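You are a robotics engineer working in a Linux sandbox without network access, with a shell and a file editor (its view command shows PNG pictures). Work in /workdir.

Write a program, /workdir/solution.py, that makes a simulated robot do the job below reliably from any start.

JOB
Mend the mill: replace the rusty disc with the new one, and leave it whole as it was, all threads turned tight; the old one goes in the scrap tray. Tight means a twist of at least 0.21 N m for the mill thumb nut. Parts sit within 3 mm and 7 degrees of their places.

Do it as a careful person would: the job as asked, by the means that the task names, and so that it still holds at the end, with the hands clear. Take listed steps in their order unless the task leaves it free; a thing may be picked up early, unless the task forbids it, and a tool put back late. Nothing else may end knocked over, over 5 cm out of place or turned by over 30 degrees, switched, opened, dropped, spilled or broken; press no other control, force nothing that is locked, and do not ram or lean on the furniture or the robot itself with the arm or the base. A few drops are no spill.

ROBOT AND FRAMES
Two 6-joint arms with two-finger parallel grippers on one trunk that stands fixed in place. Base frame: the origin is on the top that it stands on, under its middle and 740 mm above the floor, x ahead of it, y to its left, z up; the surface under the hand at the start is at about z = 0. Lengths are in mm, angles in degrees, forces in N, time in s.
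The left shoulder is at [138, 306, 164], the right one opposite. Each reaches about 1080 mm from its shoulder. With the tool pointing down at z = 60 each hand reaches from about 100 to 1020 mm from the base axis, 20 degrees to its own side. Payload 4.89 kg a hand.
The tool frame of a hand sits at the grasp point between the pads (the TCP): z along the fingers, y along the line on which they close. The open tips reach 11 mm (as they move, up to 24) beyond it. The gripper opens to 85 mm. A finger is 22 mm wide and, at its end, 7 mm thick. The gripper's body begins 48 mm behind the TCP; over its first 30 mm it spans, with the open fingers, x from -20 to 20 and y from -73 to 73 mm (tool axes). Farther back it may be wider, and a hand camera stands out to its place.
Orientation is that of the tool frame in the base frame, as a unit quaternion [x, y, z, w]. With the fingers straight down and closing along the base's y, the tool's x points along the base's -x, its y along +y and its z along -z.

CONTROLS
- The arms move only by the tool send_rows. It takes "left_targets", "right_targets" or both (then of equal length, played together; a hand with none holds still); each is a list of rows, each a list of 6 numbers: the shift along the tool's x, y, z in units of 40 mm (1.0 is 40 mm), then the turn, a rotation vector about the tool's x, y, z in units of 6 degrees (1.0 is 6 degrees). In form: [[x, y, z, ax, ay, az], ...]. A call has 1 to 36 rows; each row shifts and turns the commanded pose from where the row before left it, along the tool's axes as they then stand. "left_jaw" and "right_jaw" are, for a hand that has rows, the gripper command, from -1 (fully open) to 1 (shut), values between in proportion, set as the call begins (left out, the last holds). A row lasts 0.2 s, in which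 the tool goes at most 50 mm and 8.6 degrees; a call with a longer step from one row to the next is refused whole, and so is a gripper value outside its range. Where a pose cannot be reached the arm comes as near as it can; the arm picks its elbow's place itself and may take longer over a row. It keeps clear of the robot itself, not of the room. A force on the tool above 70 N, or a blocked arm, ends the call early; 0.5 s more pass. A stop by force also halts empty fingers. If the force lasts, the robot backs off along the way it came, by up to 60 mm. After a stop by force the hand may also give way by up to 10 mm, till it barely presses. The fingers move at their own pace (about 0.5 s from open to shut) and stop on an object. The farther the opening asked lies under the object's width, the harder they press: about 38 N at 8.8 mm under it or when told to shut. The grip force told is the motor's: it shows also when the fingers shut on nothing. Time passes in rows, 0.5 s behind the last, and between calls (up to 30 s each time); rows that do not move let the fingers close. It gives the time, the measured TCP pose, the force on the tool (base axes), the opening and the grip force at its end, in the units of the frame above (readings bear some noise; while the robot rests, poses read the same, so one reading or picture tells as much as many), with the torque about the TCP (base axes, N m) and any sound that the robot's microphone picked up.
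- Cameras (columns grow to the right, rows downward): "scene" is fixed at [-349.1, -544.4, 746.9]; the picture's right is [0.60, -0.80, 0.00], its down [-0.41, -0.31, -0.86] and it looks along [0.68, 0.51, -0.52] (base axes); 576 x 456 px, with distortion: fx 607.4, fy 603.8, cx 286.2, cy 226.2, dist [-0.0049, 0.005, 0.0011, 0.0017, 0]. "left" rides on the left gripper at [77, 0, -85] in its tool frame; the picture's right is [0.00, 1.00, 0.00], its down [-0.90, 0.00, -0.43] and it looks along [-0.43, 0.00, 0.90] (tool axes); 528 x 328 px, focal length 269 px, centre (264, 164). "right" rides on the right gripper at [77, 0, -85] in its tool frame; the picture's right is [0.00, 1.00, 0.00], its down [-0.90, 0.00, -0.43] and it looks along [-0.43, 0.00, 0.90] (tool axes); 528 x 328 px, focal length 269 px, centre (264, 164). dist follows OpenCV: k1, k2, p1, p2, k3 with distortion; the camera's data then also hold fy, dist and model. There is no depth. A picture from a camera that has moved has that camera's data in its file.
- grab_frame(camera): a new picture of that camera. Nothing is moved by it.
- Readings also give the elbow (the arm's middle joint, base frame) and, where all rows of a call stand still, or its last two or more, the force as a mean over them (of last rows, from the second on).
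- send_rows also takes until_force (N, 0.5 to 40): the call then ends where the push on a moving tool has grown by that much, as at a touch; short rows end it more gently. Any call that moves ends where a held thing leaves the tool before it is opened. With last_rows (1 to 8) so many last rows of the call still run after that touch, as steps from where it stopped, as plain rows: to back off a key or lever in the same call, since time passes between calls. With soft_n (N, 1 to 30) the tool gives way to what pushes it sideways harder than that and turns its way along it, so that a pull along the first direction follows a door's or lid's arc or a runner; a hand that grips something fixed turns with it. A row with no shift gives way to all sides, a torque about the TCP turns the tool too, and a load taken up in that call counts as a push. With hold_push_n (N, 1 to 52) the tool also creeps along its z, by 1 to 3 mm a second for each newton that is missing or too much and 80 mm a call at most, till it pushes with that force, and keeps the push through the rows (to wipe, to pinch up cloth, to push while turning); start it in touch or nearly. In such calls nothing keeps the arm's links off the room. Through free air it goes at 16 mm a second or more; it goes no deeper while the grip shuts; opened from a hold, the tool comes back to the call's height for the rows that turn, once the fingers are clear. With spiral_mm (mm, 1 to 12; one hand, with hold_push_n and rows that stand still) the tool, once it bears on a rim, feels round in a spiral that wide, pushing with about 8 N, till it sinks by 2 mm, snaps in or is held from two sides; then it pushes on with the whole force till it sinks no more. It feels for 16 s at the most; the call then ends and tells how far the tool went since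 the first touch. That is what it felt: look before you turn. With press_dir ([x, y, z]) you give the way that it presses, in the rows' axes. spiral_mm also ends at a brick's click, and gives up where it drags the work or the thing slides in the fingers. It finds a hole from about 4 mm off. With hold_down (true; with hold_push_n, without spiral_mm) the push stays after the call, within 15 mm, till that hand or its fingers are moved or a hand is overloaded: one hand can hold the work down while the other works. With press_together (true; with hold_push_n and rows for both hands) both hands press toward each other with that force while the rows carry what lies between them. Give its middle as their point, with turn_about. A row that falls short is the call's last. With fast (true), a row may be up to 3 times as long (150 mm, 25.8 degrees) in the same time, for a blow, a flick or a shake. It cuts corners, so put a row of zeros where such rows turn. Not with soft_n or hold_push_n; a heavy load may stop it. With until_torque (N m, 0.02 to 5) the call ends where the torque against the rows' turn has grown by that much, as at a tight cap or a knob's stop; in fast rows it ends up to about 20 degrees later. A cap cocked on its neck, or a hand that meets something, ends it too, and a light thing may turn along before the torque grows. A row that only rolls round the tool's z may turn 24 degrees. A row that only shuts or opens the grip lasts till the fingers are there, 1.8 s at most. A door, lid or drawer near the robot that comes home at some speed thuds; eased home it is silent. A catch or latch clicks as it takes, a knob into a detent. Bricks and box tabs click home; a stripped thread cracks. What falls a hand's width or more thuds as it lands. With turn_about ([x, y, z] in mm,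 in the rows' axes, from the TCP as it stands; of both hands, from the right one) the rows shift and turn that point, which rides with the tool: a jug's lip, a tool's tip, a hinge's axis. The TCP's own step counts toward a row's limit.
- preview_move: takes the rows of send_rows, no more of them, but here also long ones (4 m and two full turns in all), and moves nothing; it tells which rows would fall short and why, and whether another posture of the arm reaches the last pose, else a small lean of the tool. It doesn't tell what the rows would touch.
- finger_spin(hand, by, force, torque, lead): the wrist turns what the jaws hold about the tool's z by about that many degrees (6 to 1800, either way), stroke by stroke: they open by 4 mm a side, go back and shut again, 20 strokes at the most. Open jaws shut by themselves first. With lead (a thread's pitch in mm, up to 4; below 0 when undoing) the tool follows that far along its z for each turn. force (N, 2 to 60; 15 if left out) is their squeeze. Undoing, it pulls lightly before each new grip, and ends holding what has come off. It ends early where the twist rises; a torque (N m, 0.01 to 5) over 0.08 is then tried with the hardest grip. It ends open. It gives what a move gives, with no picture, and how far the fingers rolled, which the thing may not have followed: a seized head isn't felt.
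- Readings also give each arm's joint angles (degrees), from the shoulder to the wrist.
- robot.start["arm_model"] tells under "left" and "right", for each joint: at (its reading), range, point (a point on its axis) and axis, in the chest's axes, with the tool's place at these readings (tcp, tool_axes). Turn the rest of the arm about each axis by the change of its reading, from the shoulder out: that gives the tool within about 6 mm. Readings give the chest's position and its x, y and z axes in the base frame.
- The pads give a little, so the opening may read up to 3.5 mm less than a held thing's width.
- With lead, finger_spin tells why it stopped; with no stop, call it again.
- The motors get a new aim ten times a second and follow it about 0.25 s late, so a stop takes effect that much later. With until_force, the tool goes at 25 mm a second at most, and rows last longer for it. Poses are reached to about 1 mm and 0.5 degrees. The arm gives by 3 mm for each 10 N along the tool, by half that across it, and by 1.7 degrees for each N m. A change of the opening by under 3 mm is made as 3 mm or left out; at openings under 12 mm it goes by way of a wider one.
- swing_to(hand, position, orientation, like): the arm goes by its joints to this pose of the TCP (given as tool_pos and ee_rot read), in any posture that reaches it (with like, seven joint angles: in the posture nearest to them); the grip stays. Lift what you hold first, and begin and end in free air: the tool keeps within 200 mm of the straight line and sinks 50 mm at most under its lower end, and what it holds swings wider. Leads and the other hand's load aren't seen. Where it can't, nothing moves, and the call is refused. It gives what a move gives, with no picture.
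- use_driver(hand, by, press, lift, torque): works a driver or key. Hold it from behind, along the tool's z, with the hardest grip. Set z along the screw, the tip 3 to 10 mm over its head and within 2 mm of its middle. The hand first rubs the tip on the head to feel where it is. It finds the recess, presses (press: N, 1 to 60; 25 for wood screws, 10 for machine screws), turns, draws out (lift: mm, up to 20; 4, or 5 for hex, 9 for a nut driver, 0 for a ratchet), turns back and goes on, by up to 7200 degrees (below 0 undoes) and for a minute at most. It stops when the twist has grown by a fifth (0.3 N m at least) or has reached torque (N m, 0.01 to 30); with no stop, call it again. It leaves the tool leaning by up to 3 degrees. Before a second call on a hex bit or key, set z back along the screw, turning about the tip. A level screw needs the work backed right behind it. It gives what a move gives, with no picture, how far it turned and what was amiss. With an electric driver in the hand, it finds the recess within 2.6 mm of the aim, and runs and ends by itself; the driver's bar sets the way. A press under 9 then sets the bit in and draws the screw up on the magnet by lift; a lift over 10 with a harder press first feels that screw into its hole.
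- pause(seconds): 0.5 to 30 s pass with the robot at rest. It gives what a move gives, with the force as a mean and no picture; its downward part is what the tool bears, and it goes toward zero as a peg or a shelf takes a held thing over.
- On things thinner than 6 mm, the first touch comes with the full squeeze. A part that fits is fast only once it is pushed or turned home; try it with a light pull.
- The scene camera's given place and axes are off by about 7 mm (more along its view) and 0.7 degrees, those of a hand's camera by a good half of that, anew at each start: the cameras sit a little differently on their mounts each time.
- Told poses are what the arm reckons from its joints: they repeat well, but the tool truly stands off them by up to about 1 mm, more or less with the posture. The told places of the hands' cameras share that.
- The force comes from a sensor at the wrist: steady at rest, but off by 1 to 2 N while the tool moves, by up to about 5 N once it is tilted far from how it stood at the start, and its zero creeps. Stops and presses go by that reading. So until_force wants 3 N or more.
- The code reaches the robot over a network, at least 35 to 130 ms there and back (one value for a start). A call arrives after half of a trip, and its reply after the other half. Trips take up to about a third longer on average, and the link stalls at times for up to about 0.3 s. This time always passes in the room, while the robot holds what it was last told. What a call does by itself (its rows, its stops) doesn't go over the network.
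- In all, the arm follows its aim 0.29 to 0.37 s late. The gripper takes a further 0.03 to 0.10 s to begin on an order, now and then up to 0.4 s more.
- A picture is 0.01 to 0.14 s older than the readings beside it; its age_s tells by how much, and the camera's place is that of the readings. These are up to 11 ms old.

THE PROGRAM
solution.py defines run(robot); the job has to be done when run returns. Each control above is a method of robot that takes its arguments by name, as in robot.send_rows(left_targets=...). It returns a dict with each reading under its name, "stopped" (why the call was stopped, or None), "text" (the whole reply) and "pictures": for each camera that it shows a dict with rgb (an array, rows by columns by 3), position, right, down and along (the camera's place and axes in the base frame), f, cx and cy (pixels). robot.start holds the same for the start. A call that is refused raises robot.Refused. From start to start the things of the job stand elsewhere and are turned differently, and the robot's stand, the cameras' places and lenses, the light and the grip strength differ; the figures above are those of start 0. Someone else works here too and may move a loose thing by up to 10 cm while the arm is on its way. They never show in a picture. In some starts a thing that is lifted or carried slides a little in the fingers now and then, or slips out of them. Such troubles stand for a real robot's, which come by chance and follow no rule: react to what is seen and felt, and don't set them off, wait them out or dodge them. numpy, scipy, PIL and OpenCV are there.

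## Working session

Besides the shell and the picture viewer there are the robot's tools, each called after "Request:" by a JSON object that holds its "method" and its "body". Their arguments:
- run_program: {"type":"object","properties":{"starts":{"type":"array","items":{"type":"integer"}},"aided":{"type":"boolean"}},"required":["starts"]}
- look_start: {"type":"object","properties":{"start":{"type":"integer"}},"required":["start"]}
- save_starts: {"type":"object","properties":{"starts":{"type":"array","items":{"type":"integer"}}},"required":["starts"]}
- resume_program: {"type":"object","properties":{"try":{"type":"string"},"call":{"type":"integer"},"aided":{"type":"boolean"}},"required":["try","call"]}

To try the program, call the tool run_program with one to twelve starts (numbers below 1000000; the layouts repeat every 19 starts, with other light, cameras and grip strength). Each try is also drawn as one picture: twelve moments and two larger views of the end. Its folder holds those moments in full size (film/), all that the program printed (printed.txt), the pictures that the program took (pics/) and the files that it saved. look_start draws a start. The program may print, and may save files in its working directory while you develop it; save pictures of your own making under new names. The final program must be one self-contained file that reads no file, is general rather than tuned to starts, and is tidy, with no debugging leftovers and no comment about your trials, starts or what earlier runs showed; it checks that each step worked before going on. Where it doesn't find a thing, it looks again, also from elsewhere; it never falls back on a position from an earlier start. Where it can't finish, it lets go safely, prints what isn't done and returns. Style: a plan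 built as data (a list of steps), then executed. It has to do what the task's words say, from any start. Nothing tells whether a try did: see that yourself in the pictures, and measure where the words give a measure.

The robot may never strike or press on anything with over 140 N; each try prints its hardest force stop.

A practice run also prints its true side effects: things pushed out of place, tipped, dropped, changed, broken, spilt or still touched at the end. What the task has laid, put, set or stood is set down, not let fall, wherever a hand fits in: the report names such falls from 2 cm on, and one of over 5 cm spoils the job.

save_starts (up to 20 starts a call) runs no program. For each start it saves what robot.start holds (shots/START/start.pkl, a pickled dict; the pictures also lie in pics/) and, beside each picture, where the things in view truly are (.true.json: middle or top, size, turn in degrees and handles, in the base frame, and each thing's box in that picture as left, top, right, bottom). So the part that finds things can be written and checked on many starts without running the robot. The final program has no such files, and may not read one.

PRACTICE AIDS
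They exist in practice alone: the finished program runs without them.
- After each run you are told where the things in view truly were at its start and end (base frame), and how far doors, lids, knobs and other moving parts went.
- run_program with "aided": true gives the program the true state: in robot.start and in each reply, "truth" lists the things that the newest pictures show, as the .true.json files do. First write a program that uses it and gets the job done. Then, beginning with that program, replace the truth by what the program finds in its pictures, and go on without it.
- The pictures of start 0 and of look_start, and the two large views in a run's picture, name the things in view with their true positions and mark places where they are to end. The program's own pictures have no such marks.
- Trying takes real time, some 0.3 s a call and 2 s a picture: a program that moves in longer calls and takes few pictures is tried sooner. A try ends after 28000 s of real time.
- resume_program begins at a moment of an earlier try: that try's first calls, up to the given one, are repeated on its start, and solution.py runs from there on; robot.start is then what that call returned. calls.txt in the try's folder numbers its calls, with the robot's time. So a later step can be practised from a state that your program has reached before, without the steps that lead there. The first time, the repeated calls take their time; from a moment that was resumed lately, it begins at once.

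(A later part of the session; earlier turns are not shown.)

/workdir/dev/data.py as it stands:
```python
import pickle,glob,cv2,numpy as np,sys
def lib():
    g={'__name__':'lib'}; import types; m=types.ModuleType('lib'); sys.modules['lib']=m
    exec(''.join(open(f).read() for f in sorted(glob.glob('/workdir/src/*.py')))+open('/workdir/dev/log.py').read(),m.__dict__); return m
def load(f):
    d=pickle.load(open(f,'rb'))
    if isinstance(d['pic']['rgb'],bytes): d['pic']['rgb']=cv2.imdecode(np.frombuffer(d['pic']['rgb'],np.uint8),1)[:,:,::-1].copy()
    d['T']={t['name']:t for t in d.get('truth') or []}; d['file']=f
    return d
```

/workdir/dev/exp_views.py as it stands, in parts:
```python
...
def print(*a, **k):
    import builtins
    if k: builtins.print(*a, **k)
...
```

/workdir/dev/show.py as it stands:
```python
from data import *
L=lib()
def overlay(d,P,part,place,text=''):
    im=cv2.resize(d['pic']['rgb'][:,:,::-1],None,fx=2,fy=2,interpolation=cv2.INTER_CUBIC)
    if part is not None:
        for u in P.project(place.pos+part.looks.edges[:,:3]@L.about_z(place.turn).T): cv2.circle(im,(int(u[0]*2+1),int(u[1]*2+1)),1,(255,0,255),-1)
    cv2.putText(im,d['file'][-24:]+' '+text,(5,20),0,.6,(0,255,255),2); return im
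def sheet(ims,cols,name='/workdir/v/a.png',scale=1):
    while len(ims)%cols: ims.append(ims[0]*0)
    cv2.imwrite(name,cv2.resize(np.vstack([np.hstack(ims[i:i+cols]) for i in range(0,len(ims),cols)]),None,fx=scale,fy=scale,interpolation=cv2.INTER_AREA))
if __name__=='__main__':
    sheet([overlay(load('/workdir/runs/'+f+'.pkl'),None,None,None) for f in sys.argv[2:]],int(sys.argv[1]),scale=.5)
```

```bash
cd /workdir; awk '/STEP put on the new disc/,0' runs/032_start127/log.txt | cut -c1-215 | grep -v preview | head -130
```

```text
   # STEP put on the new disc
231 t400 move_along<travel<guesses [330.0, -149.5, 431.0] yaw 0.2 tilt 14.7 F [-0.2, 0.1, -1.5] T -0.02 w 72.4  
233 PIC p018 ['guesses', 'take_from_bench'] 
   # LOCATE new disc q 0.26 at [141.2 216.5] 55 reach 450  err [-2.8 -0.5  0. ] -1.9 tilt 0
235 t406 move_along<travel<sight [140.8, 216.4, 325.8] yaw 90.0 tilt 0.5 F [0.0, 0.2, 0.3] T 0.01 w 72.4  
237 PIC p019 ['sight', 'take_from_bench'] 
   # LOCATE new disc q 0.42 at [143.5 217.7] 57 reach 150  err [-0.5  0.7  0. ] 0.0 tilt 0
   # BEST_GRIP (90, -20, '', 327, 12)
244 t414 move_along<travel<shut_on [146.7, 217.0, 51.2] yaw -33.0 tilt 20.3 F [-0.4, -1.5, -1.0] T -0.06 w 72.4  
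245 t416 jaws<shut_on<take_from_bench [146.8, 216.9, 51.0] yaw -32.9 tilt 20.1 F [-0.5, -1.0, -1.1] T -0.05 w 72.4  
246 t418 feel<shut_on<take_from_bench [146.2, 216.3, 24.3] yaw -32.9 tilt 20.1 F [0.0, -1.0, -1.5] T -0.02 w 72.4  
247 t419 move_along<move<settle [146.2, 216.4, 24.1] yaw -32.9 tilt 20.1 F [-0.1, -1.4, -1.4] T -0.05 w 72.4  
248 t421 jaws<shut_on<take_from_bench [146.1, 216.3, 24.1] yaw -32.9 tilt 20.1 F [-0.5, -1.5, -1.1] T -0.07 w 56.0  
   # FREE_SPOT (array([ -60., -180.]), 180)
251 t425 move_along<travel<set_down [209.5, -43.0, 64.3] yaw -89.9 tilt 20.1 F [-0.7, -0.9, -3.7] T -0.02 w 56.0  
252 t429 feel<set_down<fetch [209.9, -43.2, 23.8] yaw -89.9 tilt 20.1 F [-0.4, -1.2, -2.9] T 0.0 w 56.0 stopped in row 17 : FORCE; the commanded pose now lies on the row's line, as far along as the tool got 
253 t430 move_along<move<let_go [209.8, -43.1, 23.9] yaw -89.9 tilt 20.0 F [-0.6, -1.0, -3.8] T -0.01 w 56.0  
254 t431 jaws<let_go<set_down [209.9, -43.0, 25.0] yaw -89.9 tilt 20.0 F [-0.4, -0.8, -0.9] T -0.01 w 72.4  
255 t432 move_along<move<let_go [209.9, -43.1, 61.3] yaw -89.9 tilt 20.0 F [-0.7, -0.6, -0.9] T -0.03 w 72.4  
257 t440 move_along<travel<sight [210.5, -40.4, 240.3] yaw 90.0 tilt 0.2 F [-0.4, 0.4, 0.0] T 0.02 w 72.4  
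259 PIC p020 ['sight', 'take_from_bench'] 
   # LOCATE new disc q 0.49 at [210.1 -38.6] 0 reach 150 known 1.7 0.3 err [-0.9  1.4  0. ] 0.4 tilt 0
   # BEST_GRIP (90, 33, '', 90, 12)
261 t444 move_along<travel<shut_on [209.7, -44.9, 51.5] yaw 90.0 tilt 33.1 F [-0.8, -1.3, -1.4] T -0.03 w 72.4  
262 t446 jaws<shut_on<take_from_bench [209.7, -44.9, 51.7] yaw 90.0 tilt 32.9 F [-0.8, -1.2, -1.4] T -0.04 w 72.4  
263 t448 feel<shut_on<take_from_bench [209.7, -45.1, 24.9] yaw 90.0 tilt 32.9 F [-0.9, -1.6, -1.7] T -0.03 w 72.4  
264 t449 move_along<move<settle [209.7, -45.1, 25.0] yaw 90.0 tilt 32.9 F [-1.1, -1.4, -1.9] T -0.06 w 72.4  
265 t450 jaws<shut_on<take_from_bench [209.8, -45.1, 25.2] yaw 90.0 tilt 32.9 F [-0.6, -0.9, -1.4] T -0.03 w 0.0  
   # TROUBLE the fingers did not get the new disc
266 t452 jaws<withdraw<recover [209.7, -45.1, 25.2] yaw 90.0 tilt 32.9 F [-0.3, -1.1, -1.5] T 0.0 w 34.8  
267 t454 move_along<move<withdraw [210.3, -45.1, 239.8] yaw 90.0 tilt 32.9 F [-0.9, -1.3, -1.7] T -0.08 w 34.8  
269 t456 move_along<travel<sight [210.0, -40.0, 239.8] yaw 90.2 tilt 0.1 F [-0.8, 0.5, 0.2] T 0.01 w 34.8  
271 PIC p021 ['sight', 'take_from_bench'] 
   # LOCATE new disc q 0.49 at [299.4 -23.3] 174 reach 150 known 91.0 -5.6 err [-0.6  1.7  0. ] 0.5 tilt 0
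273 t460 move_along<travel<sight [299.5, -23.1, 275.4] yaw 90.2 tilt 0.2 F [-0.6, 0.3, 0.0] T -0.02 w 34.8  
275 PIC p022 ['sight', 'sight'] 
   # LOCATE new disc q 0.49 at [299.4 -24. ] 173 reach 150 known 90.9 -6.7 err [-0.6  1.   0. ] -0.6 tilt 0
   # BEST_GRIP (90, 0, '', 443, 12)
277 t464 move_along<travel<shut_on [300.5, -23.9, 51.4] yaw 83.7 tilt 0.2 F [0.1, 0.4, 0.6] T 0.03 w 34.8  
278 t465 jaws<shut_on<take_from_bench [300.6, -23.9, 51.2] yaw 83.7 tilt 0.2 F [0.3, 0.1, 0.7] T 0.02 w 72.0  
279 t468 feel<shut_on<take_from_bench [298.7, -23.7, 21.6] yaw 83.1 tilt 0.2 F [-0.7, 0.7, 0.4] T 0.01 w 72.0  
280 t468 move_along<move<settle [298.8, -23.7, 21.6] yaw 83.1 tilt 0.2 F [-0.7, 0.5, 0.1] T 0.01 w 72.0  
281 t470 move_along<move<settle [299.4, -24.4, 21.6] yaw 83.1 tilt 0.2 F [-0.4, 0.2, 0.0] T 0.01 w 72.0  
282 t472 jaws<shut_on<take_from_bench [299.2, -24.3, 21.5] yaw 83.1 tilt 0.2 F [-1.2, 0.7, 0.1] T 0.0 w 56.0  
   # FREE_SPOT (array([   0., -180.]), 0)
285 t476 move_along<travel<set_down [270.2, -40.2, 62.3] yaw 90.3 tilt 0.1 F [-0.4, 0.6, -2.4] T 0.02 w 56.0  
286 t480 feel<set_down<fetch [269.9, -40.1, 21.5] yaw 89.8 tilt 0.1 F [-0.8, 0.3, -2.3] T 0.02 w 56.0 stopped in row 17 : FORCE; the commanded pose now lies on the row's line, as far along as the tool got 
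287 t480 move_along<move<let_go [270.0, -40.1, 21.5] yaw 89.8 tilt 0.3 F [-0.5, 0.2, -2.9] T 0.01 w 56.0  
288 t482 jaws<let_go<set_down [270.1, -40.1, 22.7] yaw 89.8 tilt 0.3 F [0.0, 0.6, 0.1] T 0.0 w 72.4  
289 t483 move_along<move<let_go [270.3, -40.3, 61.0] yaw 89.8 tilt 0.3 F [-0.4, 0.7, -0.2] T -0.01 w 72.4  
291 t485 move_along<travel<sight [269.4, -39.9, 240.4] yaw 90.3 tilt 0.4 F [-0.2, 0.4, -0.1] T -0.01 w 72.4  
293 PIC p023 ['sight', 'take_from_bench'] 
   # LOCATE new disc q 0.49 at [270.5 -39.6] 0 reach 150 known 0.7 0.3 err [-0.5  1.4  0. ] 0.1 tilt 0
   # BEST_GRIP (90, 33, '', 90, 12)
295 t490 move_along<travel<shut_on [268.9, -44.8, 51.0] yaw 89.8 tilt 33.0 F [-0.7, -1.4, -1.6] T -0.05 w 72.4  
296 t491 jaws<shut_on<take_from_bench [269.1, -45.0, 50.6] yaw 89.8 tilt 32.9 F [-0.9, -1.4, -1.7] T -0.05 w 72.4  
297 t494 feel<shut_on<take_from_bench [269.8, -44.9, 24.3] yaw 89.8 tilt 33.0 F [-0.7, -1.3, -1.2] T -0.03 w 72.4  
298 t495 move_along<move<settle [269.8, -44.9, 24.5] yaw 89.8 tilt 32.9 F [-0.8, -1.5, -1.1] T -0.05 w 72.4  
299 t496 jaws<shut_on<take_from_bench [269.9, -45.1, 24.5] yaw 89.8 tilt 32.9 F [-1.1, -1.2, -1.1] T -0.03 w 56.0  
300 t500 move_along<travel<thread_on [270.0, 135.2, 242.3] yaw 89.7 tilt 33.1 F [-0.5, -2.0, -5.2] T -0.04 w 54.0  
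302 PIC p024 ['slide', 'check_hold'] HELD new disc off [ -3.2   0.  -38.8] turn -88.7 tilt 91
   # SLIDE new disc turn -1 rise 8.6
   # TROUBLE the new disc has slid in the fingers
303 t502 jaws<fingers_empty<recover [270.0, 135.2, 242.3] yaw 89.7 tilt 33.1 F [-0.8, -1.9, -5.5] T -0.06 w 54.0  
   # FREE_SPOT (array([270., 270.]), 0)
306 t507 move_along<travel<set_down [540.0, 405.1, 65.0] yaw 89.8 tilt 33.1 F [-0.7, -1.2, -4.6] T -0.04 w 54.0  
307 t510 feel<set_down<recover [540.3, 405.1, 46.5] yaw 89.8 tilt 33.0 F [-0.5, -1.6, -4.2] T -0.02 w 54.0 stopped in row 9 : FORCE; the commanded pose now lies on the row's line, as far along as the tool got 
309 PIC p025 ['slide', 'set_down'] HELD new disc off [ -3.2  -0.7 -30.1] turn -28.8 tilt 118
   # SLIDE new disc turn -12 rise -9.5
310 t512 move_along<move<let_go [540.3, 405.3, 46.6] yaw 89.8 tilt 33.1 F [-0.5, -1.5, -4.6] T -0.02 w 54.0  
311 t513 jaws<let_go<set_down [540.2, 405.3, 47.8] yaw 89.8 tilt 33.1 F [-1.2, -1.3, -1.5] T -0.1 w 72.8  
312 t514 move_along<move<let_go [540.2, 405.2, 68.5] yaw 89.8 tilt 33.0 F [-0.5, -1.8, -2.0] T -0.03 w 72.8  
313 t516 jaws<withdraw<recover [540.2, 405.2, 68.6] yaw 89.8 tilt 33.1 F [-0.5, -1.3, -2.1] T -0.04 w 85.2  
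314 t518 move_along<move<withdraw [540.2, 405.0, 239.5] yaw 89.8 tilt 32.9 F [-0.4, -0.6, -1.9] T -0.04 w 85.2  
316 t520 move_along<travel<sight [540.5, 409.6, 240.5] yaw 90.2 tilt 0.1 F [-0.3, 0.4, -0.1] T -0.01 w 85.2  
318 PIC p026 ['sight', 'take_from_bench'] 
   # LOCATE new disc q 0.55 at [530.4 412.6] 41 reach 150 known 10.2 41.3 err [-10.6   5.6   8. ] 70.1 tilt 118 (not in view)
   # BEST_GRIP (60, 0, '', 101, 11)
320 t523 move_along<travel<shut_on [529.7, 412.2, 51.6] yaw 101.2 tilt 0.4 F [0.0, 0.7, 0.0] T 0.02 w 85.2  
321 t525 jaws<shut_on<take_from_bench [529.7, 412.2, 51.5] yaw 101.2 tilt 0.3 F [-0.3, 0.6, 0.1] T 0.01 w 72.4  
322 t527 feel<shut_on<take_from_bench [530.1, 412.4, 22.0] yaw 101.1 tilt 0.3 F [-0.4, 0.2, 0.4] T 0.02 w 72.4  
323 t528 move_along<move<settle [530.2, 412.4, 22.0] yaw 101.2 tilt 0.3 F [-0.3, 0.3, 0.2] T 0.0 w 72.4  
324 t531 jaws<shut_on<take_from_bench [529.9, 412.3, 22.0] yaw 101.1 tilt 0.2 F [0.4, 0.8, 0.4] T 0.0 w 56.0  
   # FREE_SPOT (array([270., 270.]), 0)
327 t534 move_along<travel<set_down [539.3, 409.9, 61.8] yaw 60.3 tilt 0.1 F [-0.1, 0.1, -3.1] T 0.01 w 56.0  
328 t538 feel<set_down<fetch [539.4, 409.9, 22.1] yaw 60.3 tilt 0.0 F [0.4, 0.1, -1.6] T 0.01 w 56.0 stopped in row 17 : FORCE; the commanded pose now lies on the row's line, as far along as the tool got 
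329 t538 move_along<move<let_go [539.3, 409.9, 22.1] yaw 60.3 tilt 0.1 F [-0.2, 0.4, -2.8] T 0.01 w 56.0  
330 t540 jaws<let_go<set_down [539.2, 410.1, 23.0] yaw 60.3 tilt 0.1 F [-0.3, 0.4, 0.4] T 0.0 w 72.4  
331 t541 move_along<move<let_go [539.3, 410.0, 61.1] yaw 60.3 tilt 0.1 F [-0.3, 0.6, -0.6] T -0.01 w 72.4  
333 t544 move_along<travel<sight [540.0, 409.9, 239.8] yaw 90.2 tilt 0.1 F [-0.3, 0.6, 0.1] T -0.02 w 72.4  
335 PIC p027 ['sight', 'take_from_bench'] 
   # LOCATE new disc q 0.55 at [539.2 410.1] -1 reach 150 known 0.3 -1.0 err [0.2 1.1 0. ] 0.2 tilt 180
   # BEST_GRIP (90, 33, '', 90, 12)
337 t549 move_along<travel<shut_on [539.3, 405.3, 50.9] yaw 90.1 tilt 33.1 F [-0.4, -1.2, -1.5] T -0.02 w 72.4  
338 t550 jaws<shut_on<take_from_bench [539.3, 405.6, 50.8] yaw 90.0 tilt 33.0 F [-0.7, -1.0, -1.6] T -0.03 w 72.4  
339 t552 feel<shut_on<take_from_bench [539.8, 405.7, 24.0] yaw 90.2 tilt 33.0 F [-0.5, -1.5, -1.5] T -0.03 w 72.4  
340 t553 move_along<move<settle [539.7, 405.6, 24.0] yaw 90.0 tilt 33.0 F [-0.5, -1.4, -1.2] T -0.02 w 72.4  
341 t554 move_along<move<settle [539.7, 404.5, 24.7] yaw 90.6 tilt 32.8 F [-0.8, -1.1, -1.6] T -0.06 w 72.4  
342 t556 jaws<shut_on<take_from_bench [539.6, 404.5, 24.6] yaw 90.4 tilt 32.8 F [-0.9, -1.2, -1.6] T -0.02 w 56.0  
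343 t561 move_along<travel<thread_on [269.2, 134.8, 241.4] yaw 90.2 tilt 33.1 F [-0.3, -1.5, -5.6] T -0.03 w 56.0  
345 PIC p028 ['slide', 'check_hold'] HELD new disc off [-0.1 -0.3 -0.4] turn -2.1 tilt 180
   # SLIDE new disc turn 21 rise -1.1
346 t563 move_along<move<settle [269.9, 135.1, 227.2] yaw 90.1 tilt 32.9 F [-0.6, -1.9, -4.6] T -0.04 w 56.0  
347 t567 feel<thread_on<put_on [269.4, 135.2, 158.8] yaw 90.2 tilt 32.9 F [-0.6, -1.7, -4.6] T -0.04 w 56.0 stopped in row 16 : FORCE; the commanded pose now lies on the row's line, as far along as the tool got 
348 t572 feel<thread_on<put_on [269.4, 135.1, 70.4] yaw 90.2 tilt 33.2 F [-3.1, 0.2, -3.9] T -0.02 w 56.0 stopped in row 19 : FORCE; the commanded pose now lies on the row's line, as far along as the tool got 
349 t572 move_along<move<let_go [269.4, 135.1, 70.4] yaw 90.2 tilt 33.3 F [-1.0, 2.7, -4.1] T -0.03 w 56.0  
350 t574 jaws<let_go<put_on [269.4, 135.1, 70.5] yaw 90.2 tilt 33.2 F [-0.5, -1.4, -1.7] T -0.03 w 72.4  
351 t576 move_along<move<let_go [269.5, 133.5, 223.4] yaw 90.2 tilt 33.1 F [-0.2, -0.9, -2.6] T -0.01 w 72.4  
   # STEP put on the runner
353 t583 move_along<travel<sight [480.8, 349.0, 239.2] yaw -89.9 tilt 0.3 F [-0.3, 0.1, 0.1] T 0.01 w 72.4  
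355 PIC p029 ['sight', 'take_from_bench'] 
   # LOCATE runner q 0.47 at [479.9 350.6] 1 reach 150 known 0.5 1.3 err [-1.1  0.6  0. ] 0.4 tilt 0
   # BEST_GRIP (-90, 33, '', -90, 12)
357 t587 move_along<travel<shut_on [479.8, 353.9, 59.5] yaw -90.2 tilt 32.9 F [0.3, 2.2, 0.5] T -0.04 w 72.4  
358 t588 jaws<shut_on<take_from_bench [479.6, 353.9, 59.4] yaw -90.1 tilt 32.8 F [0.3, 2.1, 0.6] T -0.02 w 72.4  
359 t591 feel<shut_on<take_from_bench [479.9, 355.0, 23.7] yaw -90.1 tilt 32.8 F [0.4, 2.1, 1.0] T -0.03 w 72.4  
360 t592 move_along<move<settle [479.9, 355.0, 23.7] yaw -90.1 tilt 32.8 F [0.4, 2.2, 0.8] T -0.04 w 72.4  
361 t594 jaws<shut_on<take_from_bench [479.8, 355.1, 23.8] yaw -90.1 tilt 32.8 F [1.1, 1.8, 0.4] T -0.04 w 56.0  
362 t598 move_along<travel<thread_on [269.2, 145.7, 242.5] yaw -89.9 tilt 33.3 F [0.7, 2.0, -2.8] T -0.09 w 55.5  
364 PIC p030 ['slide', 'check_hold'] HELD runner off [ -0.4   0.8 -16.3] turn -7.1 tilt 38
   # SLIDE runner turn -19 rise -0.9
365 t600 move_along<move<settle [269.7, 145.4, 227.8] yaw -89.9 tilt 33.3 F [0.7, 1.8, -2.4] T -0.05 w 55.5  
366 t602 feel<thread_on<put_on [269.7, 145.5, 207.6] yaw -89.9 tilt 33.4 F [0.8, 2.1, -2.4] T -0.1 w 54.0 stopped in row 7 : FORCE; the commanded pose now lies on the row's line, as far along as the tool got 
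368 PIC p031 ['slide', 'check_hold'] HELD runner off [-3.3  0.1 -0.7] turn -15.1 tilt 1
   # SLIDE runner turn -14 rise -0.8
369 t614 spiral<thread_on<put_on [269.4, 141.0, 128.0] yaw -89.8 tilt 33.9 F [0.0, 2.6, -2.4] T -0.02 w 54.0  
370 t618 feel<thread_on<put_on [269.5, 141.3, 86.7] yaw -89.9 tilt 33.1 F [0.8, 1.8, -1.5] T -0.04 w 54.0 stopped in row 10 : FORCE; the commanded pose now lies on the row's line, as far along as the tool got 
372 PIC p032 ['slide', 'turn_true'] HELD runner off [-3.6  0.5 -0.2] turn -15.1 tilt 1
   # SLIDE runner turn -21 rise -2.6
373 t620 move_along<move<turn_true [269.4, 141.6, 86.7] yaw -82.5 tilt 33.0 F [0.1, 1.7, -1.8] T -0.05 w 54.0  {'left hand out of reach, approached as far as the arm can': "row 2 (row 2: the arm would meet the robot
```

```bash
cd /workdir; sed -n '259,306p' runs/032_start124/log.txt | cut -c1-200; cd dev; python3 - <<'EOF'
from show import *
for k in range(20,39):
    d=load('/workdir/runs/032_start124/p%03d.pkl'%k)
    T=d['T']; print(k,d['call'],d['step'],{n:(T[n]['centre'],T[n].get('yaw')) for n in T if 'tray' in n or 'rusty' in n})
EOF
```

```text
   # STEP put on the hopper
295 t475 move_along<travel<sight [659.8, 570.4, 238.8] yaw 90.1 tilt 0.4 F [-0.3, -0.4, -0.4] T 0.02 w 60.1  
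297 PIC p028 ['sight', 'take_from_bench'] 
   # LOCATE hopper q 0.48 at [660.1 570.5] -0 reach 150 known 0.5 -0.4 err [ 0.1 -0.5  0. ] -0.4 tilt 0
   # BEST_GRIP (90, 0.0, '', 90, 12)
299 t478 move_along<travel<shut_on [660.4, 639.5, 134.4] yaw 90.0 tilt 0.4 F [-0.1, -0.3, 0.3] T 0.03 w 60.1  
300 t480 jaws<shut_on<take_from_bench [660.4, 639.4, 134.2] yaw 90.0 tilt 0.4 F [0.0, -0.3, 0.2] T 0.03 w 35.3  
301 t482 feel<shut_on<take_from_bench [660.5, 639.4, 99.2] yaw 90.0 tilt 0.4 F [-0.5, -0.4, 0.1] T 0.02 w 34.6  
302 t483 move_along<move<settle [660.6, 639.4, 99.4] yaw 90.0 tilt 0.4 F [-0.4, -0.5, 0.1] T 0.02 w 34.6  
303 t484 move_along<move<settle [658.5, 640.0, 99.5] yaw 90.0 tilt 0.3 F [0.0, -0.1, -0.1] T 0.03 w 35.3  
304 t485 move_along<move<settle [659.7, 639.7, 100.5] yaw 90.0 tilt 0.3 F [-0.1, -0.1, -0.1] T 0.03 w 35.3  
305 t486 jaws<shut_on<take_from_bench [659.6, 639.6, 100.6] yaw 89.8 tilt 0.2 F [-0.6, -0.6, 0.4] T -0.01 w 7.9  
306 t491 move_along<travel<thread_on [420.3, 160.2, 317.6] yaw 90.0 tilt 0.3 F [0.1, -0.2, -2.4] T 0.02 w 7.9  
308 PIC p029 ['slide', 'check_hold'] HELD hopper off [ 30.8  -0.4 -78.7] turn -0.0 tilt 27
   # SLIDE hopper turn -8 rise -22.8
   # TROUBLE the hopper has slid in the fingers
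309 t493 jaws<fingers_empty<recover [420.6, 160.7, 317.7] yaw 90.0 tilt 0.3 F [-0.2, -0.2, -2.1] T 0.01 w 7.9  
   # FREE_SPOT (array([240., 480.]), 0)
312 t498 move_along<travel<set_down [660.2, 639.9, 142.1] yaw 89.8 tilt 0.6 F [-1.4, -1.0, 2.1] T -0.06 w 7.9  
313 t499 feel<set_down<recover [661.1, 640.3, 141.3] yaw 89.8 tilt 0.1 F [-0.2, -0.4, -2.6] T 0.0 w 7.9 stopped in row 3 : FORCE; the commanded pose now lies on the row's line, as far along as the too
315 PIC p030 ['slide', 'set_down'] HELD hopper off [ 11.7   1.6 -47.8] turn 0.2 tilt 11
   # SLIDE hopper turn 0 rise -20.5
316 t501 move_along<move<let_go [660.4, 639.9, 142.8] yaw 89.8 tilt 0.1 F [-0.1, -0.1, -2.8] T 0.01 w 7.9  
317 t502 jaws<let_go<set_down [660.5, 639.9, 142.8] yaw 89.8 tilt 0.1 F [-0.1, -0.2, -0.2] T 0.02 w 35.6  
318 t503 move_along<move<let_go [660.9, 640.1, 163.3] yaw 89.8 tilt 0.1 F [-0.4, -0.1, -0.3] T 0.0 w 35.6  
319 t504 jaws<withdraw<recover [660.8, 640.1, 163.3] yaw 89.8 tilt 0.1 F [0.0, -0.1, 0.0] T 0.0 w 49.5  
320 t505 move_along<move<withdraw [660.5, 639.8, 240.5] yaw 89.8 tilt 0.1 F [-0.2, -0.1, -0.3] T 0.0 w 49.5  
322 t507 move_along<travel<sight [661.0, 571.2, 239.7] yaw 89.8 tilt 0.1 F [0.0, -0.6, 0.1] T 0.0 w 49.5  
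324 PIC p031 ['sight', 'take_from_bench'] 
   # LOCATE hopper q 0.43 at [654.  598.3] -0 reach 150 known 28.7 -0.3 err [0.  0.3 0. ] -0.5 tilt 0
   # LOCATE hopper form3 q 0.14 at [659.3 614.8] 138 reach 150  err [ 9.2 13.3  0. ] 0.0 tilt 0
   # BEST_GRIP (90, 0.0, '', 90, 12)
326 t512 move_along<travel<shut_on [653.8, 667.2, 135.5] yaw 89.8 tilt 0.1 F [-0.3, -0.3, 0.4] T 0.05 w 49.5  
327 t514 jaws<shut_on<take_from_bench [653.8, 667.1, 135.6] yaw 89.8 tilt 0.1 F [-0.6, -0.2, 0.2] T 0.05 w 35.6  
328 t516 feel<shut_on<take_from_bench [653.8, 667.3, 99.9] yaw 89.8 tilt 0.1 F [-0.2, -0.4, 0.4] T 0.02 w 35.6  
329 t517 move_along<move<settle [653.8, 667.3, 100.1] yaw 89.8 tilt 0.1 F [-0.2, -0.2, 0.4] T 0.02 w 35.6  
330 t518 move_along<move<settle [654.2, 668.0, 100.0] yaw 89.8 tilt 0.1 F [-0.1, -0.2, 0.6] T 0.02 w 35.6  
331 t519 jaws<shut_on<take_from_bench [654.2, 668.2, 100.1] yaw 89.8 tilt 0.1 F [-0.2, 1.0, 0.7] T 0.0 w 7.9  
332 t525 move_along<travel<thread_on [421.6, 158.8, 318.2] yaw 90.0 tilt 0.3 F [0.0, -0.1, -2.4] T 0.01 w 7.9  
334 PIC p032 ['slide', 'check_hold'] HELD hopper off [  2.2   0.  -13.3] turn -0.0 tilt 5
   # SLIDE hopper turn -8 rise -2.8
335 t527 move_along<move<settle [421.2, 159.6, 303.5] yaw 90.0 tilt 0.1 F [0.0, -0.5, -2.3] T 0.03 w 7.9  
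336 t528 move_along<move<settle [420.2, 159.8, 302.7] yaw 90.0 tilt 0.3 F [-0.4, -0.4, -2.2] T 0.02 w 7.9  
337 t535 feel<thread_on<put_on [419.9, 159.5, 139.5] yaw 90.0 tilt 0.4 F [0.1, 0.3, -0.6] T 0.03 w 7.9 stopped in row 34 : FORCE; the commanded pose now lies on the row's line, as far along as the too
338 t536 move_along<move<let_go [419.9, 159.4, 139.8] yaw 90.0 tilt 0.2 F [-0.1, -0.9, -1.7] T -0.01 w 7.9  
339 t538 jaws<let_go<put_on [420.0, 159.4, 139.8] yaw 90.0 tilt 0.4 F [-0.3, -0.3, 0.1] T 0.01 w 35.6  
340 t539 move_along<move<let_go [419.5, 159.4, 222.7] yaw 90.0 tilt 0.4 F [-0.1, -0.3, -0.2] T 0.0 w 35.6  
   # STEP put on the crank
20 236 put on the new disc {}
21 246 put on the new disc {'scrap tray': ([480.0, 390.0, 13.0], -90.0)}
22 255 put on the runner {'rusty disc': ([481.0, 391.0, 12.0], -90.0), 'scrap tray': ([480.0, 390.0, 13.0], -90.0)}
23 264 put on the runner {'scrap tray': ([480.0, 390.0, 13.0], -90.0)}
24 268 put on the runner {'scrap tray': ([480.0, 390.0, 13.0], -90.0)}
25 272 put on the runner {'scrap tray': ([480.0, 390.0, 13.0], -90.0)}
26 279 put on the auger {'rusty disc': ([481.0, 391.0, 12.0], -90.0), 'scrap tray': ([480.0, 390.0, 13.0], -90.0)}
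27 288 put on the auger {'scrap tray': ([480.0, 390.0, 13.0], -90.0)}
28 297 put on the hopper {'scrap tray': ([480.0, 390.0, 13.0], -90.0)}
29 308 put on the hopper {'rusty disc': ([417.0, 355.0, 12.0], -88.0), 'scrap tray': ([413.0, 351.0, 13.0], -87.0)}
30 315 put on the hopper {'scrap tray': ([413.0, 351.0, 13.0], -87.0)}
31 324 put on the hopper {'scrap tray': ([413.0, 351.0, 13.0], -87.0)}
32 334 put on the hopper {'scrap tray': ([413.0, 351.0, 13.0], -87.0)}
33 344 put on the crank {'rusty disc': ([416.0, 355.0, 12.0], -88.0), 'scrap tray': ([413.0, 351.0, 13.0], -87.0)}
34 353 put on the crank {'rusty disc': ([416.0, 355.0, 12.0], -88.0), 'scrap tray': ([413.0, 351.0, 13.0], -87.0)}
35 357 put on the crank {'rusty disc': ([416.0, 355.0, 12.0], -88.0), 'scrap tray': ([413.0, 351.0, 13.0], -87.0)}
36 364 put on the thumb nut {'rusty disc': ([416.0, 355.0, 12.0], -88.0), 'scrap tray': ([413.0, 351.0, 13.0], -87.0)}
37 373 put on the thumb nut {'rusty disc': ([416.0, 355.0, 12.0], -88.0), 'scrap tray': ([413.0, 351.0, 13.0], -87.0)}
38 443 check the mill and draw the hand clear {'rusty disc': ([416.0, 355.0, 12.0], -88.0), 'scrap tray': ([413.0, 351.0, 13.0], -87.0)}
```

View /workdir/runs/032_start124/film.png

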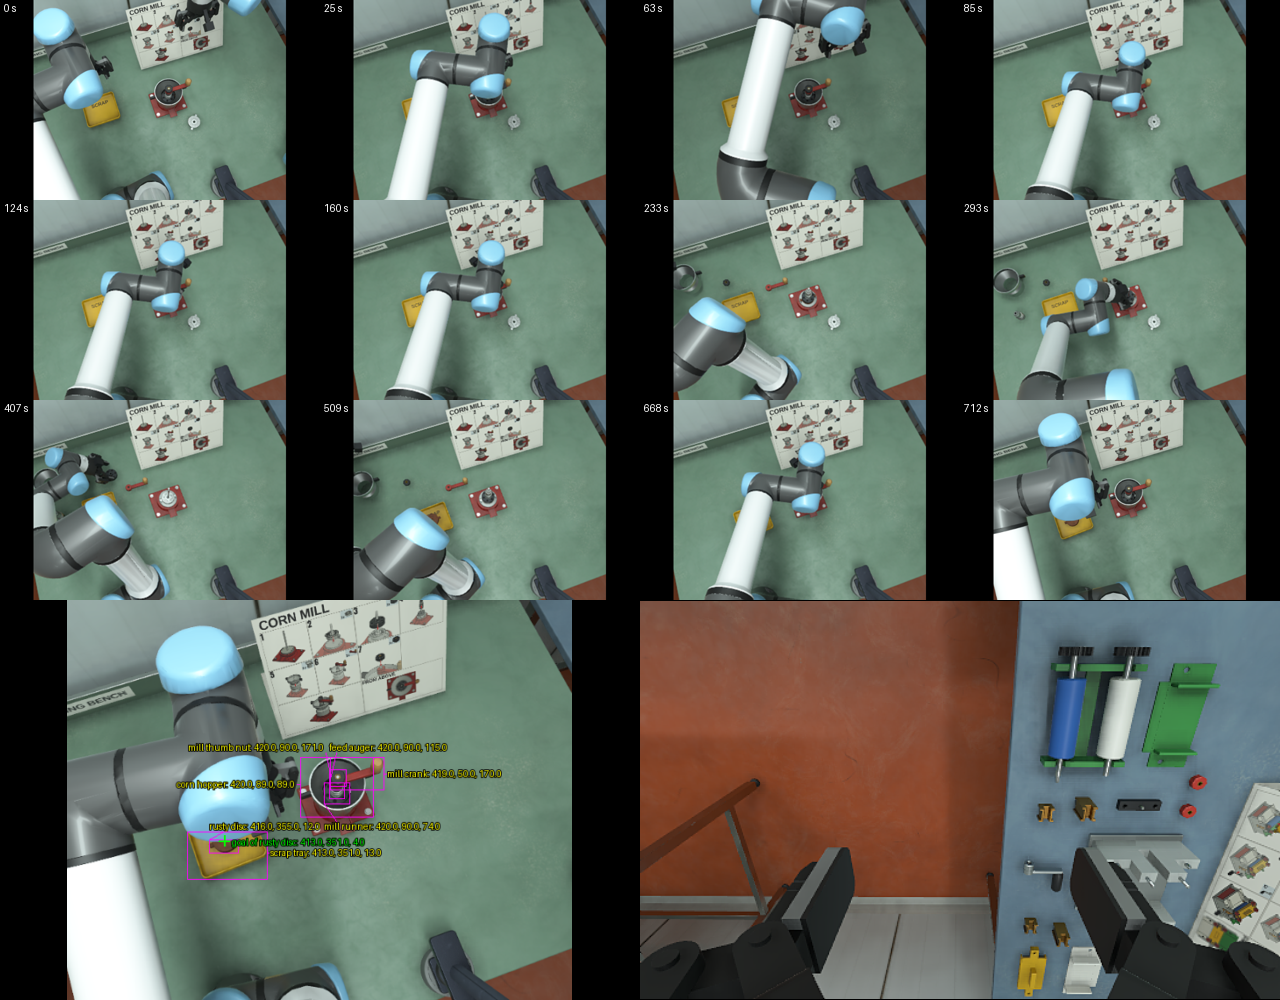

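```bash
cd /workdir; cat > dev/sag.py <<'EOF'
import glob,re,collections,numpy as np
n=0; tot=collections.Counter()
for f in sorted(glob.glob('/workdir/runs/0[0-9][0-9]_*/log.txt')):
    txt=open(f).read(); 
    if 'STEP take off the runner' not in txt or 'STEP put on the runner' not in txt: continue
    n+=1; out=[]
    for l in txt.split('\n'):
        m=re.search(r"PIC (p\d+) \[.*?'(\w+)'\] HELD (.*?) off \[(.*?)\] turn (\S+) tilt (\d+)",l)
        if m:
            off=[float(x) for x in m.group(4).split()]; tot[m.group(3)]+=1
            if abs(off[2])>5 and not (m.group(3)=='hopper' and off[2]>-16) or int(m.group(6))>8: out.append('%s:%s x%.0f z%.0f t%s'%(m.group(1),m.group(3),off[0],off[2],m.group(6)))
        m=re.search(r"LOCATE (new disc|runner|rusty disc) .* tilt (\d+)$",l)
        if m and int(m.group(2))>15 and (not out or 'LYING' not in out[-1]): out.append('LYING %s t%s'%m.groups())
    if out: print(f.split('/')[-2],'; '.join(out[:6]))
print(n,tot)
EOF
python3 dev/sag.py; cat runs/*/printed.txt | grep -E 'slipped|slid' | sort | uniq -c | sort -rn; ls runs | wc -l
```

```text
019_start13 p015:rusty disc x-9 z-20 t33
019_start3 p017:rusty disc x-12 z-21 t33
020_start19 p015:rusty disc x-10 z-19 t33; p025:new disc x-1 z-17 t0
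020_start21 p015:rusty disc x-9 z-20 t33
020_start23 p017:rusty disc x-10 z-20 t33
020_start24 p015:rusty disc x-10 z-18 t33
020_start25 p015:rusty disc x-10 z-19 t33
020_start26 p015:rusty disc x-8 z-19 t33
020_start32 p015:rusty disc x-10 z-19 t33
020_start33 p015:rusty disc x-9 z-19 t33
020_start34 p015:rusty disc x-10 z-19 t33
026_start61 p011:crank x-19 z-218 t0; p032:auger x-177 z-159 t91; p040:hopper x0 z-180 t0
026_start66 p022:runner x-59 z-196 t0; p030:hopper x-1 z-178 t0
026_start70 p020:new disc x-12 z-111 t0
030_start101 p027:hopper x6 z-22 t9
032_start124 p029:hopper x31 z-79 t27; p030:hopper x12 z-48 t11
032_start127 p024:new disc x-3 z-39 t91; p025:new disc x-3 z-30 t118; LYING new disc t180; p028:new disc x-0 z-0 t180; p030:runner x-0 z-16 t38
71 Counter({'crank': 286, 'runner': 193, 'new disc': 98, 'auger': 94, 'thumb nut': 67, 'hopper': 66, 'rusty disc': 11})
      8 Could not put on the new disc: the part slipped out of the fingers.
      6 Could not take off the runner: the part slipped out of the fingers.
      4 Could not put on the auger: the part slipped out of the fingers.
      3 Could not take off the thumb nut: the part slipped out of the fingers.
      3 Could not put the rusty disc in the scrap tray: the part slipped out of the fingers.
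      3 Could not put on the hopper: the part slipped out of the fingers.
      3 Could not lay the new disc ready: the part slipped out of the fingers.
      3 Could not drop crank: the part slipped out of the fingers.
      2 Could not take off the hopper: the part slipped out of the fingers.
      2 Could not take off the auger: the part slipped out of the fingers.
      2 Could not put on the crank: the crank has slid in the fingers.
      2 Could not drop auger: the part slipped out of the fingers.
      1 Could not take off the crank: the part slipped out of the fingers.
      1 Could not put on the thumb nut: the thumb nut has slid in the fingers.
      1 Could not put on the runner: the runner has slid in the fingers.
      1 Could not put on the new disc: the new disc has slid in the fingers.
      1 Could not put on the hopper: the hopper has slid in the fingers.
      1 Could not put on the crank: the part slipped out of the fingers.
      1 Could not drop rusty disc: the part slipped out of the fingers.
      1 Could not drop runner: the part slipped out of the fingers.
      1 Could not drop hopper: the part slipped out of the fingers.
162
```

```bash
cd /workdir; awk '/STEP put on the runner/,0' runs/032_start127/log.txt | cut -c1-200 | grep -v preview | sed -n '24,62p'; cd dev; python3 show.py 3 032_start127/p024 032_start127/p025 032_start127/p028 032_start127/p030 032_start127/p031 032_start127/p033 032_start127/p034 032_start127/p035 032_start127/p027; cat show.py | head -30
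```

```text
374 t621 jaws<fingers_empty<recover [269.4, 141.7, 86.7] yaw -82.5 tilt 33.0 F [0.5, 1.4, -1.2] T -0.05 w 54.0  
   # FREE_SPOT (array([210., 210.]), 0)
377 t627 feel<travel<set_down [268.7, 140.5, 214.6] yaw -82.5 tilt 33.0 F [-0.1, 2.2, -2.3] T -0.06 w 54.0  
378 t630 move_along<travel<set_down [479.3, 354.7, 63.9] yaw -89.9 tilt 33.2 F [0.2, 1.7, -2.5] T -0.04 w 53.6  
379 t634 feel<set_down<recover [479.3, 354.1, 22.3] yaw -89.9 tilt 33.1 F [0.4, 2.1, -1.8] T -0.03 w 53.6 stopped in row 17 : FORCE; the commanded pose now lies on the row's line, as far along as the 
380 t636 move_along<move<let_go [479.9, 354.5, 22.7] yaw -89.8 tilt 33.1 F [-0.2, 1.8, -2.0] T 0.01 w 53.6  
381 t637 jaws<let_go<set_down [479.8, 354.5, 22.6] yaw -89.8 tilt 33.1 F [-0.1, 2.0, 0.9] T 0.0 w 72.0  
382 t638 move_along<move<let_go [479.6, 354.6, 70.7] yaw -89.8 tilt 32.9 F [0.4, 2.1, -0.3] T -0.07 w 72.4  
383 t640 jaws<withdraw<recover [479.6, 354.5, 70.8] yaw -89.8 tilt 33.1 F [0.1, 2.1, -0.5] T -0.05 w 85.2  
384 t641 move_along<move<withdraw [479.3, 354.4, 240.4] yaw -89.8 tilt 32.9 F [0.3, 2.1, 0.2] T -0.05 w 85.2  
386 t643 move_along<travel<sight [479.4, 349.0, 239.6] yaw -89.8 tilt 0.3 F [0.0, 0.4, -0.1] T 0.0 w 85.2  
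388 PIC p033 ['sight', 'take_from_bench'] 
   # LOCATE runner q 0.48 at [479.2 342.9] 44 reach 150 known 6.3 -15.6 err [209.2 202.9 -62. ] -0.5 tilt 1 (not in view)
   # BEST_GRIP (-90, 33, '', 254, 12)
390 t648 move_along<travel<shut_on [480.4, 347.9, 60.2] yaw -105.8 tilt 33.2 F [0.9, 1.7, 0.5] T -0.03 w 85.2  
391 t649 jaws<shut_on<take_from_bench [480.3, 347.8, 59.8] yaw -105.8 tilt 33.1 F [0.7, 1.7, 0.6] T -0.02 w 72.0  
392 t652 feel<shut_on<take_from_bench [480.1, 347.3, 24.5] yaw -105.8 tilt 33.1 F [-0.2, 1.7, 0.4] T 0.04 w 72.0  
393 t653 move_along<move<settle [480.1, 347.3, 24.9] yaw -105.8 tilt 33.1 F [-0.1, 2.0, 0.6] T 0.03 w 72.0  
394 t654 jaws<shut_on<take_from_bench [480.1, 347.5, 25.0] yaw -105.7 tilt 33.2 F [-0.2, 1.3, 0.9] T 0.0 w 56.0  
395 t659 move_along<travel<thread_on [269.8, 144.5, 242.4] yaw -89.8 tilt 33.0 F [-0.2, 2.1, -3.3] T -0.02 w 54.0  
397 PIC p034 ['slide', 'check_hold'] 
   # SLIDE runner turn -5 rise -25.4
   # TROUBLE the runner has slid in the fingers
398 t661 jaws<fingers_empty<recover [269.9, 144.5, 242.3] yaw -89.8 tilt 33.0 F [-0.2, 2.0, -3.1] T -0.04 w 54.0  
   # FREE_SPOT (array([210., 210.]), 0)
401 t664 move_along<travel<set_down [479.6, 355.7, 64.6] yaw -89.8 tilt 33.0 F [-0.1, 1.6, -2.5] T -0.01 w 54.0  
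402 t667 feel<set_down<recover [479.4, 354.8, 46.9] yaw -89.8 tilt 33.0 F [0.1, 2.1, -2.3] T -0.01 w 54.0 stopped in row 9 : FORCE; the commanded pose now lies on the row's line, as far along as the t
404 PIC p035 ['slide', 'set_down'] 
   # SLIDE runner turn -10 rise -30.0
405 t669 move_along<move<let_go [479.5, 354.8, 47.1] yaw -89.8 tilt 33.0 F [0.0, 1.9, -2.2] T 0.01 w 54.0  
406 t670 jaws<let_go<set_down [479.7, 355.1, 48.0] yaw -89.8 tilt 33.0 F [0.1, 1.4, 0.7] T -0.03 w 72.4  
407 t672 move_along<move<let_go [479.5, 355.0, 70.4] yaw -89.8 tilt 33.0 F [0.6, 2.3, 0.1] T -0.08 w 72.8  
408 t673 jaws<withdraw<recover [479.5, 354.9, 70.5] yaw -89.8 tilt 32.9 F [0.2, 2.0, -0.1] T -0.06 w 85.2  
409 t675 move_along<move<withdraw [479.2, 354.9, 240.2] yaw -89.7 tilt 32.9 F [-0.2, 1.7, 0.6] T -0.03 w 85.2  
411 t677 move_along<travel<sight [479.9, 350.7, 240.2] yaw -89.8 tilt 0.4 F [-0.4, 0.2, -0.2] T -0.01 w 85.2  
413 PIC p036 ['sight', 'take_from_bench'] 
   # LOCATE runner q 0.08 at [485.  358.4] 31 reach 150 known 10.1 -29.5 err [215.  218.4 -62. ] -14.2 tilt 1 (not in view)
414 t683 move_along<travel<guesses [329.2, -150.1, 429.2] yaw -0.1 tilt 15.1 F [0.0, -0.1, -1.3] T -0.03 w 85.2  
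416 PIC p037 ['guesses', 'take_from_bench'] 
from data import *
L=lib()
def overlay(d,P,part,place,text=''):
    im=cv2.resize(d['pic']['rgb'][:,:,::-1],None,fx=2,fy=2,interpolation=cv2.INTER_CUBIC)
    if part is not None:
        for u in P.project(place.pos+part.looks.edges[:,:3]@L.about_z(place.turn).T): cv2.circle(im,(int(u[0]*2+1),int(u[1]*2+1)),1,(255,0,255),-1)
    cv2.putText(im,d['file'][-24:]+' '+text,(5,20),0,.6,(0,255,255),2); return im
def sheet(ims,cols,name='/workdir/v/a.png',scale=1):
    while len(ims)%cols: ims.append(ims[0]*0)
    cv2.imwrite(name,cv2.resize(np.vstack([np.hstack(ims[i:i+cols]) for i in range(0,len(ims),cols)]),None,fx=scale,fy=scale,interpolation=cv2.INTER_AREA))
if __name__=='__main__':
    sheet([overlay(load('/workdir/runs/'+f+'.pkl'),None,None,None) for f in sys.argv[2:]],int(sys.argv[1]),scale=.5)
```

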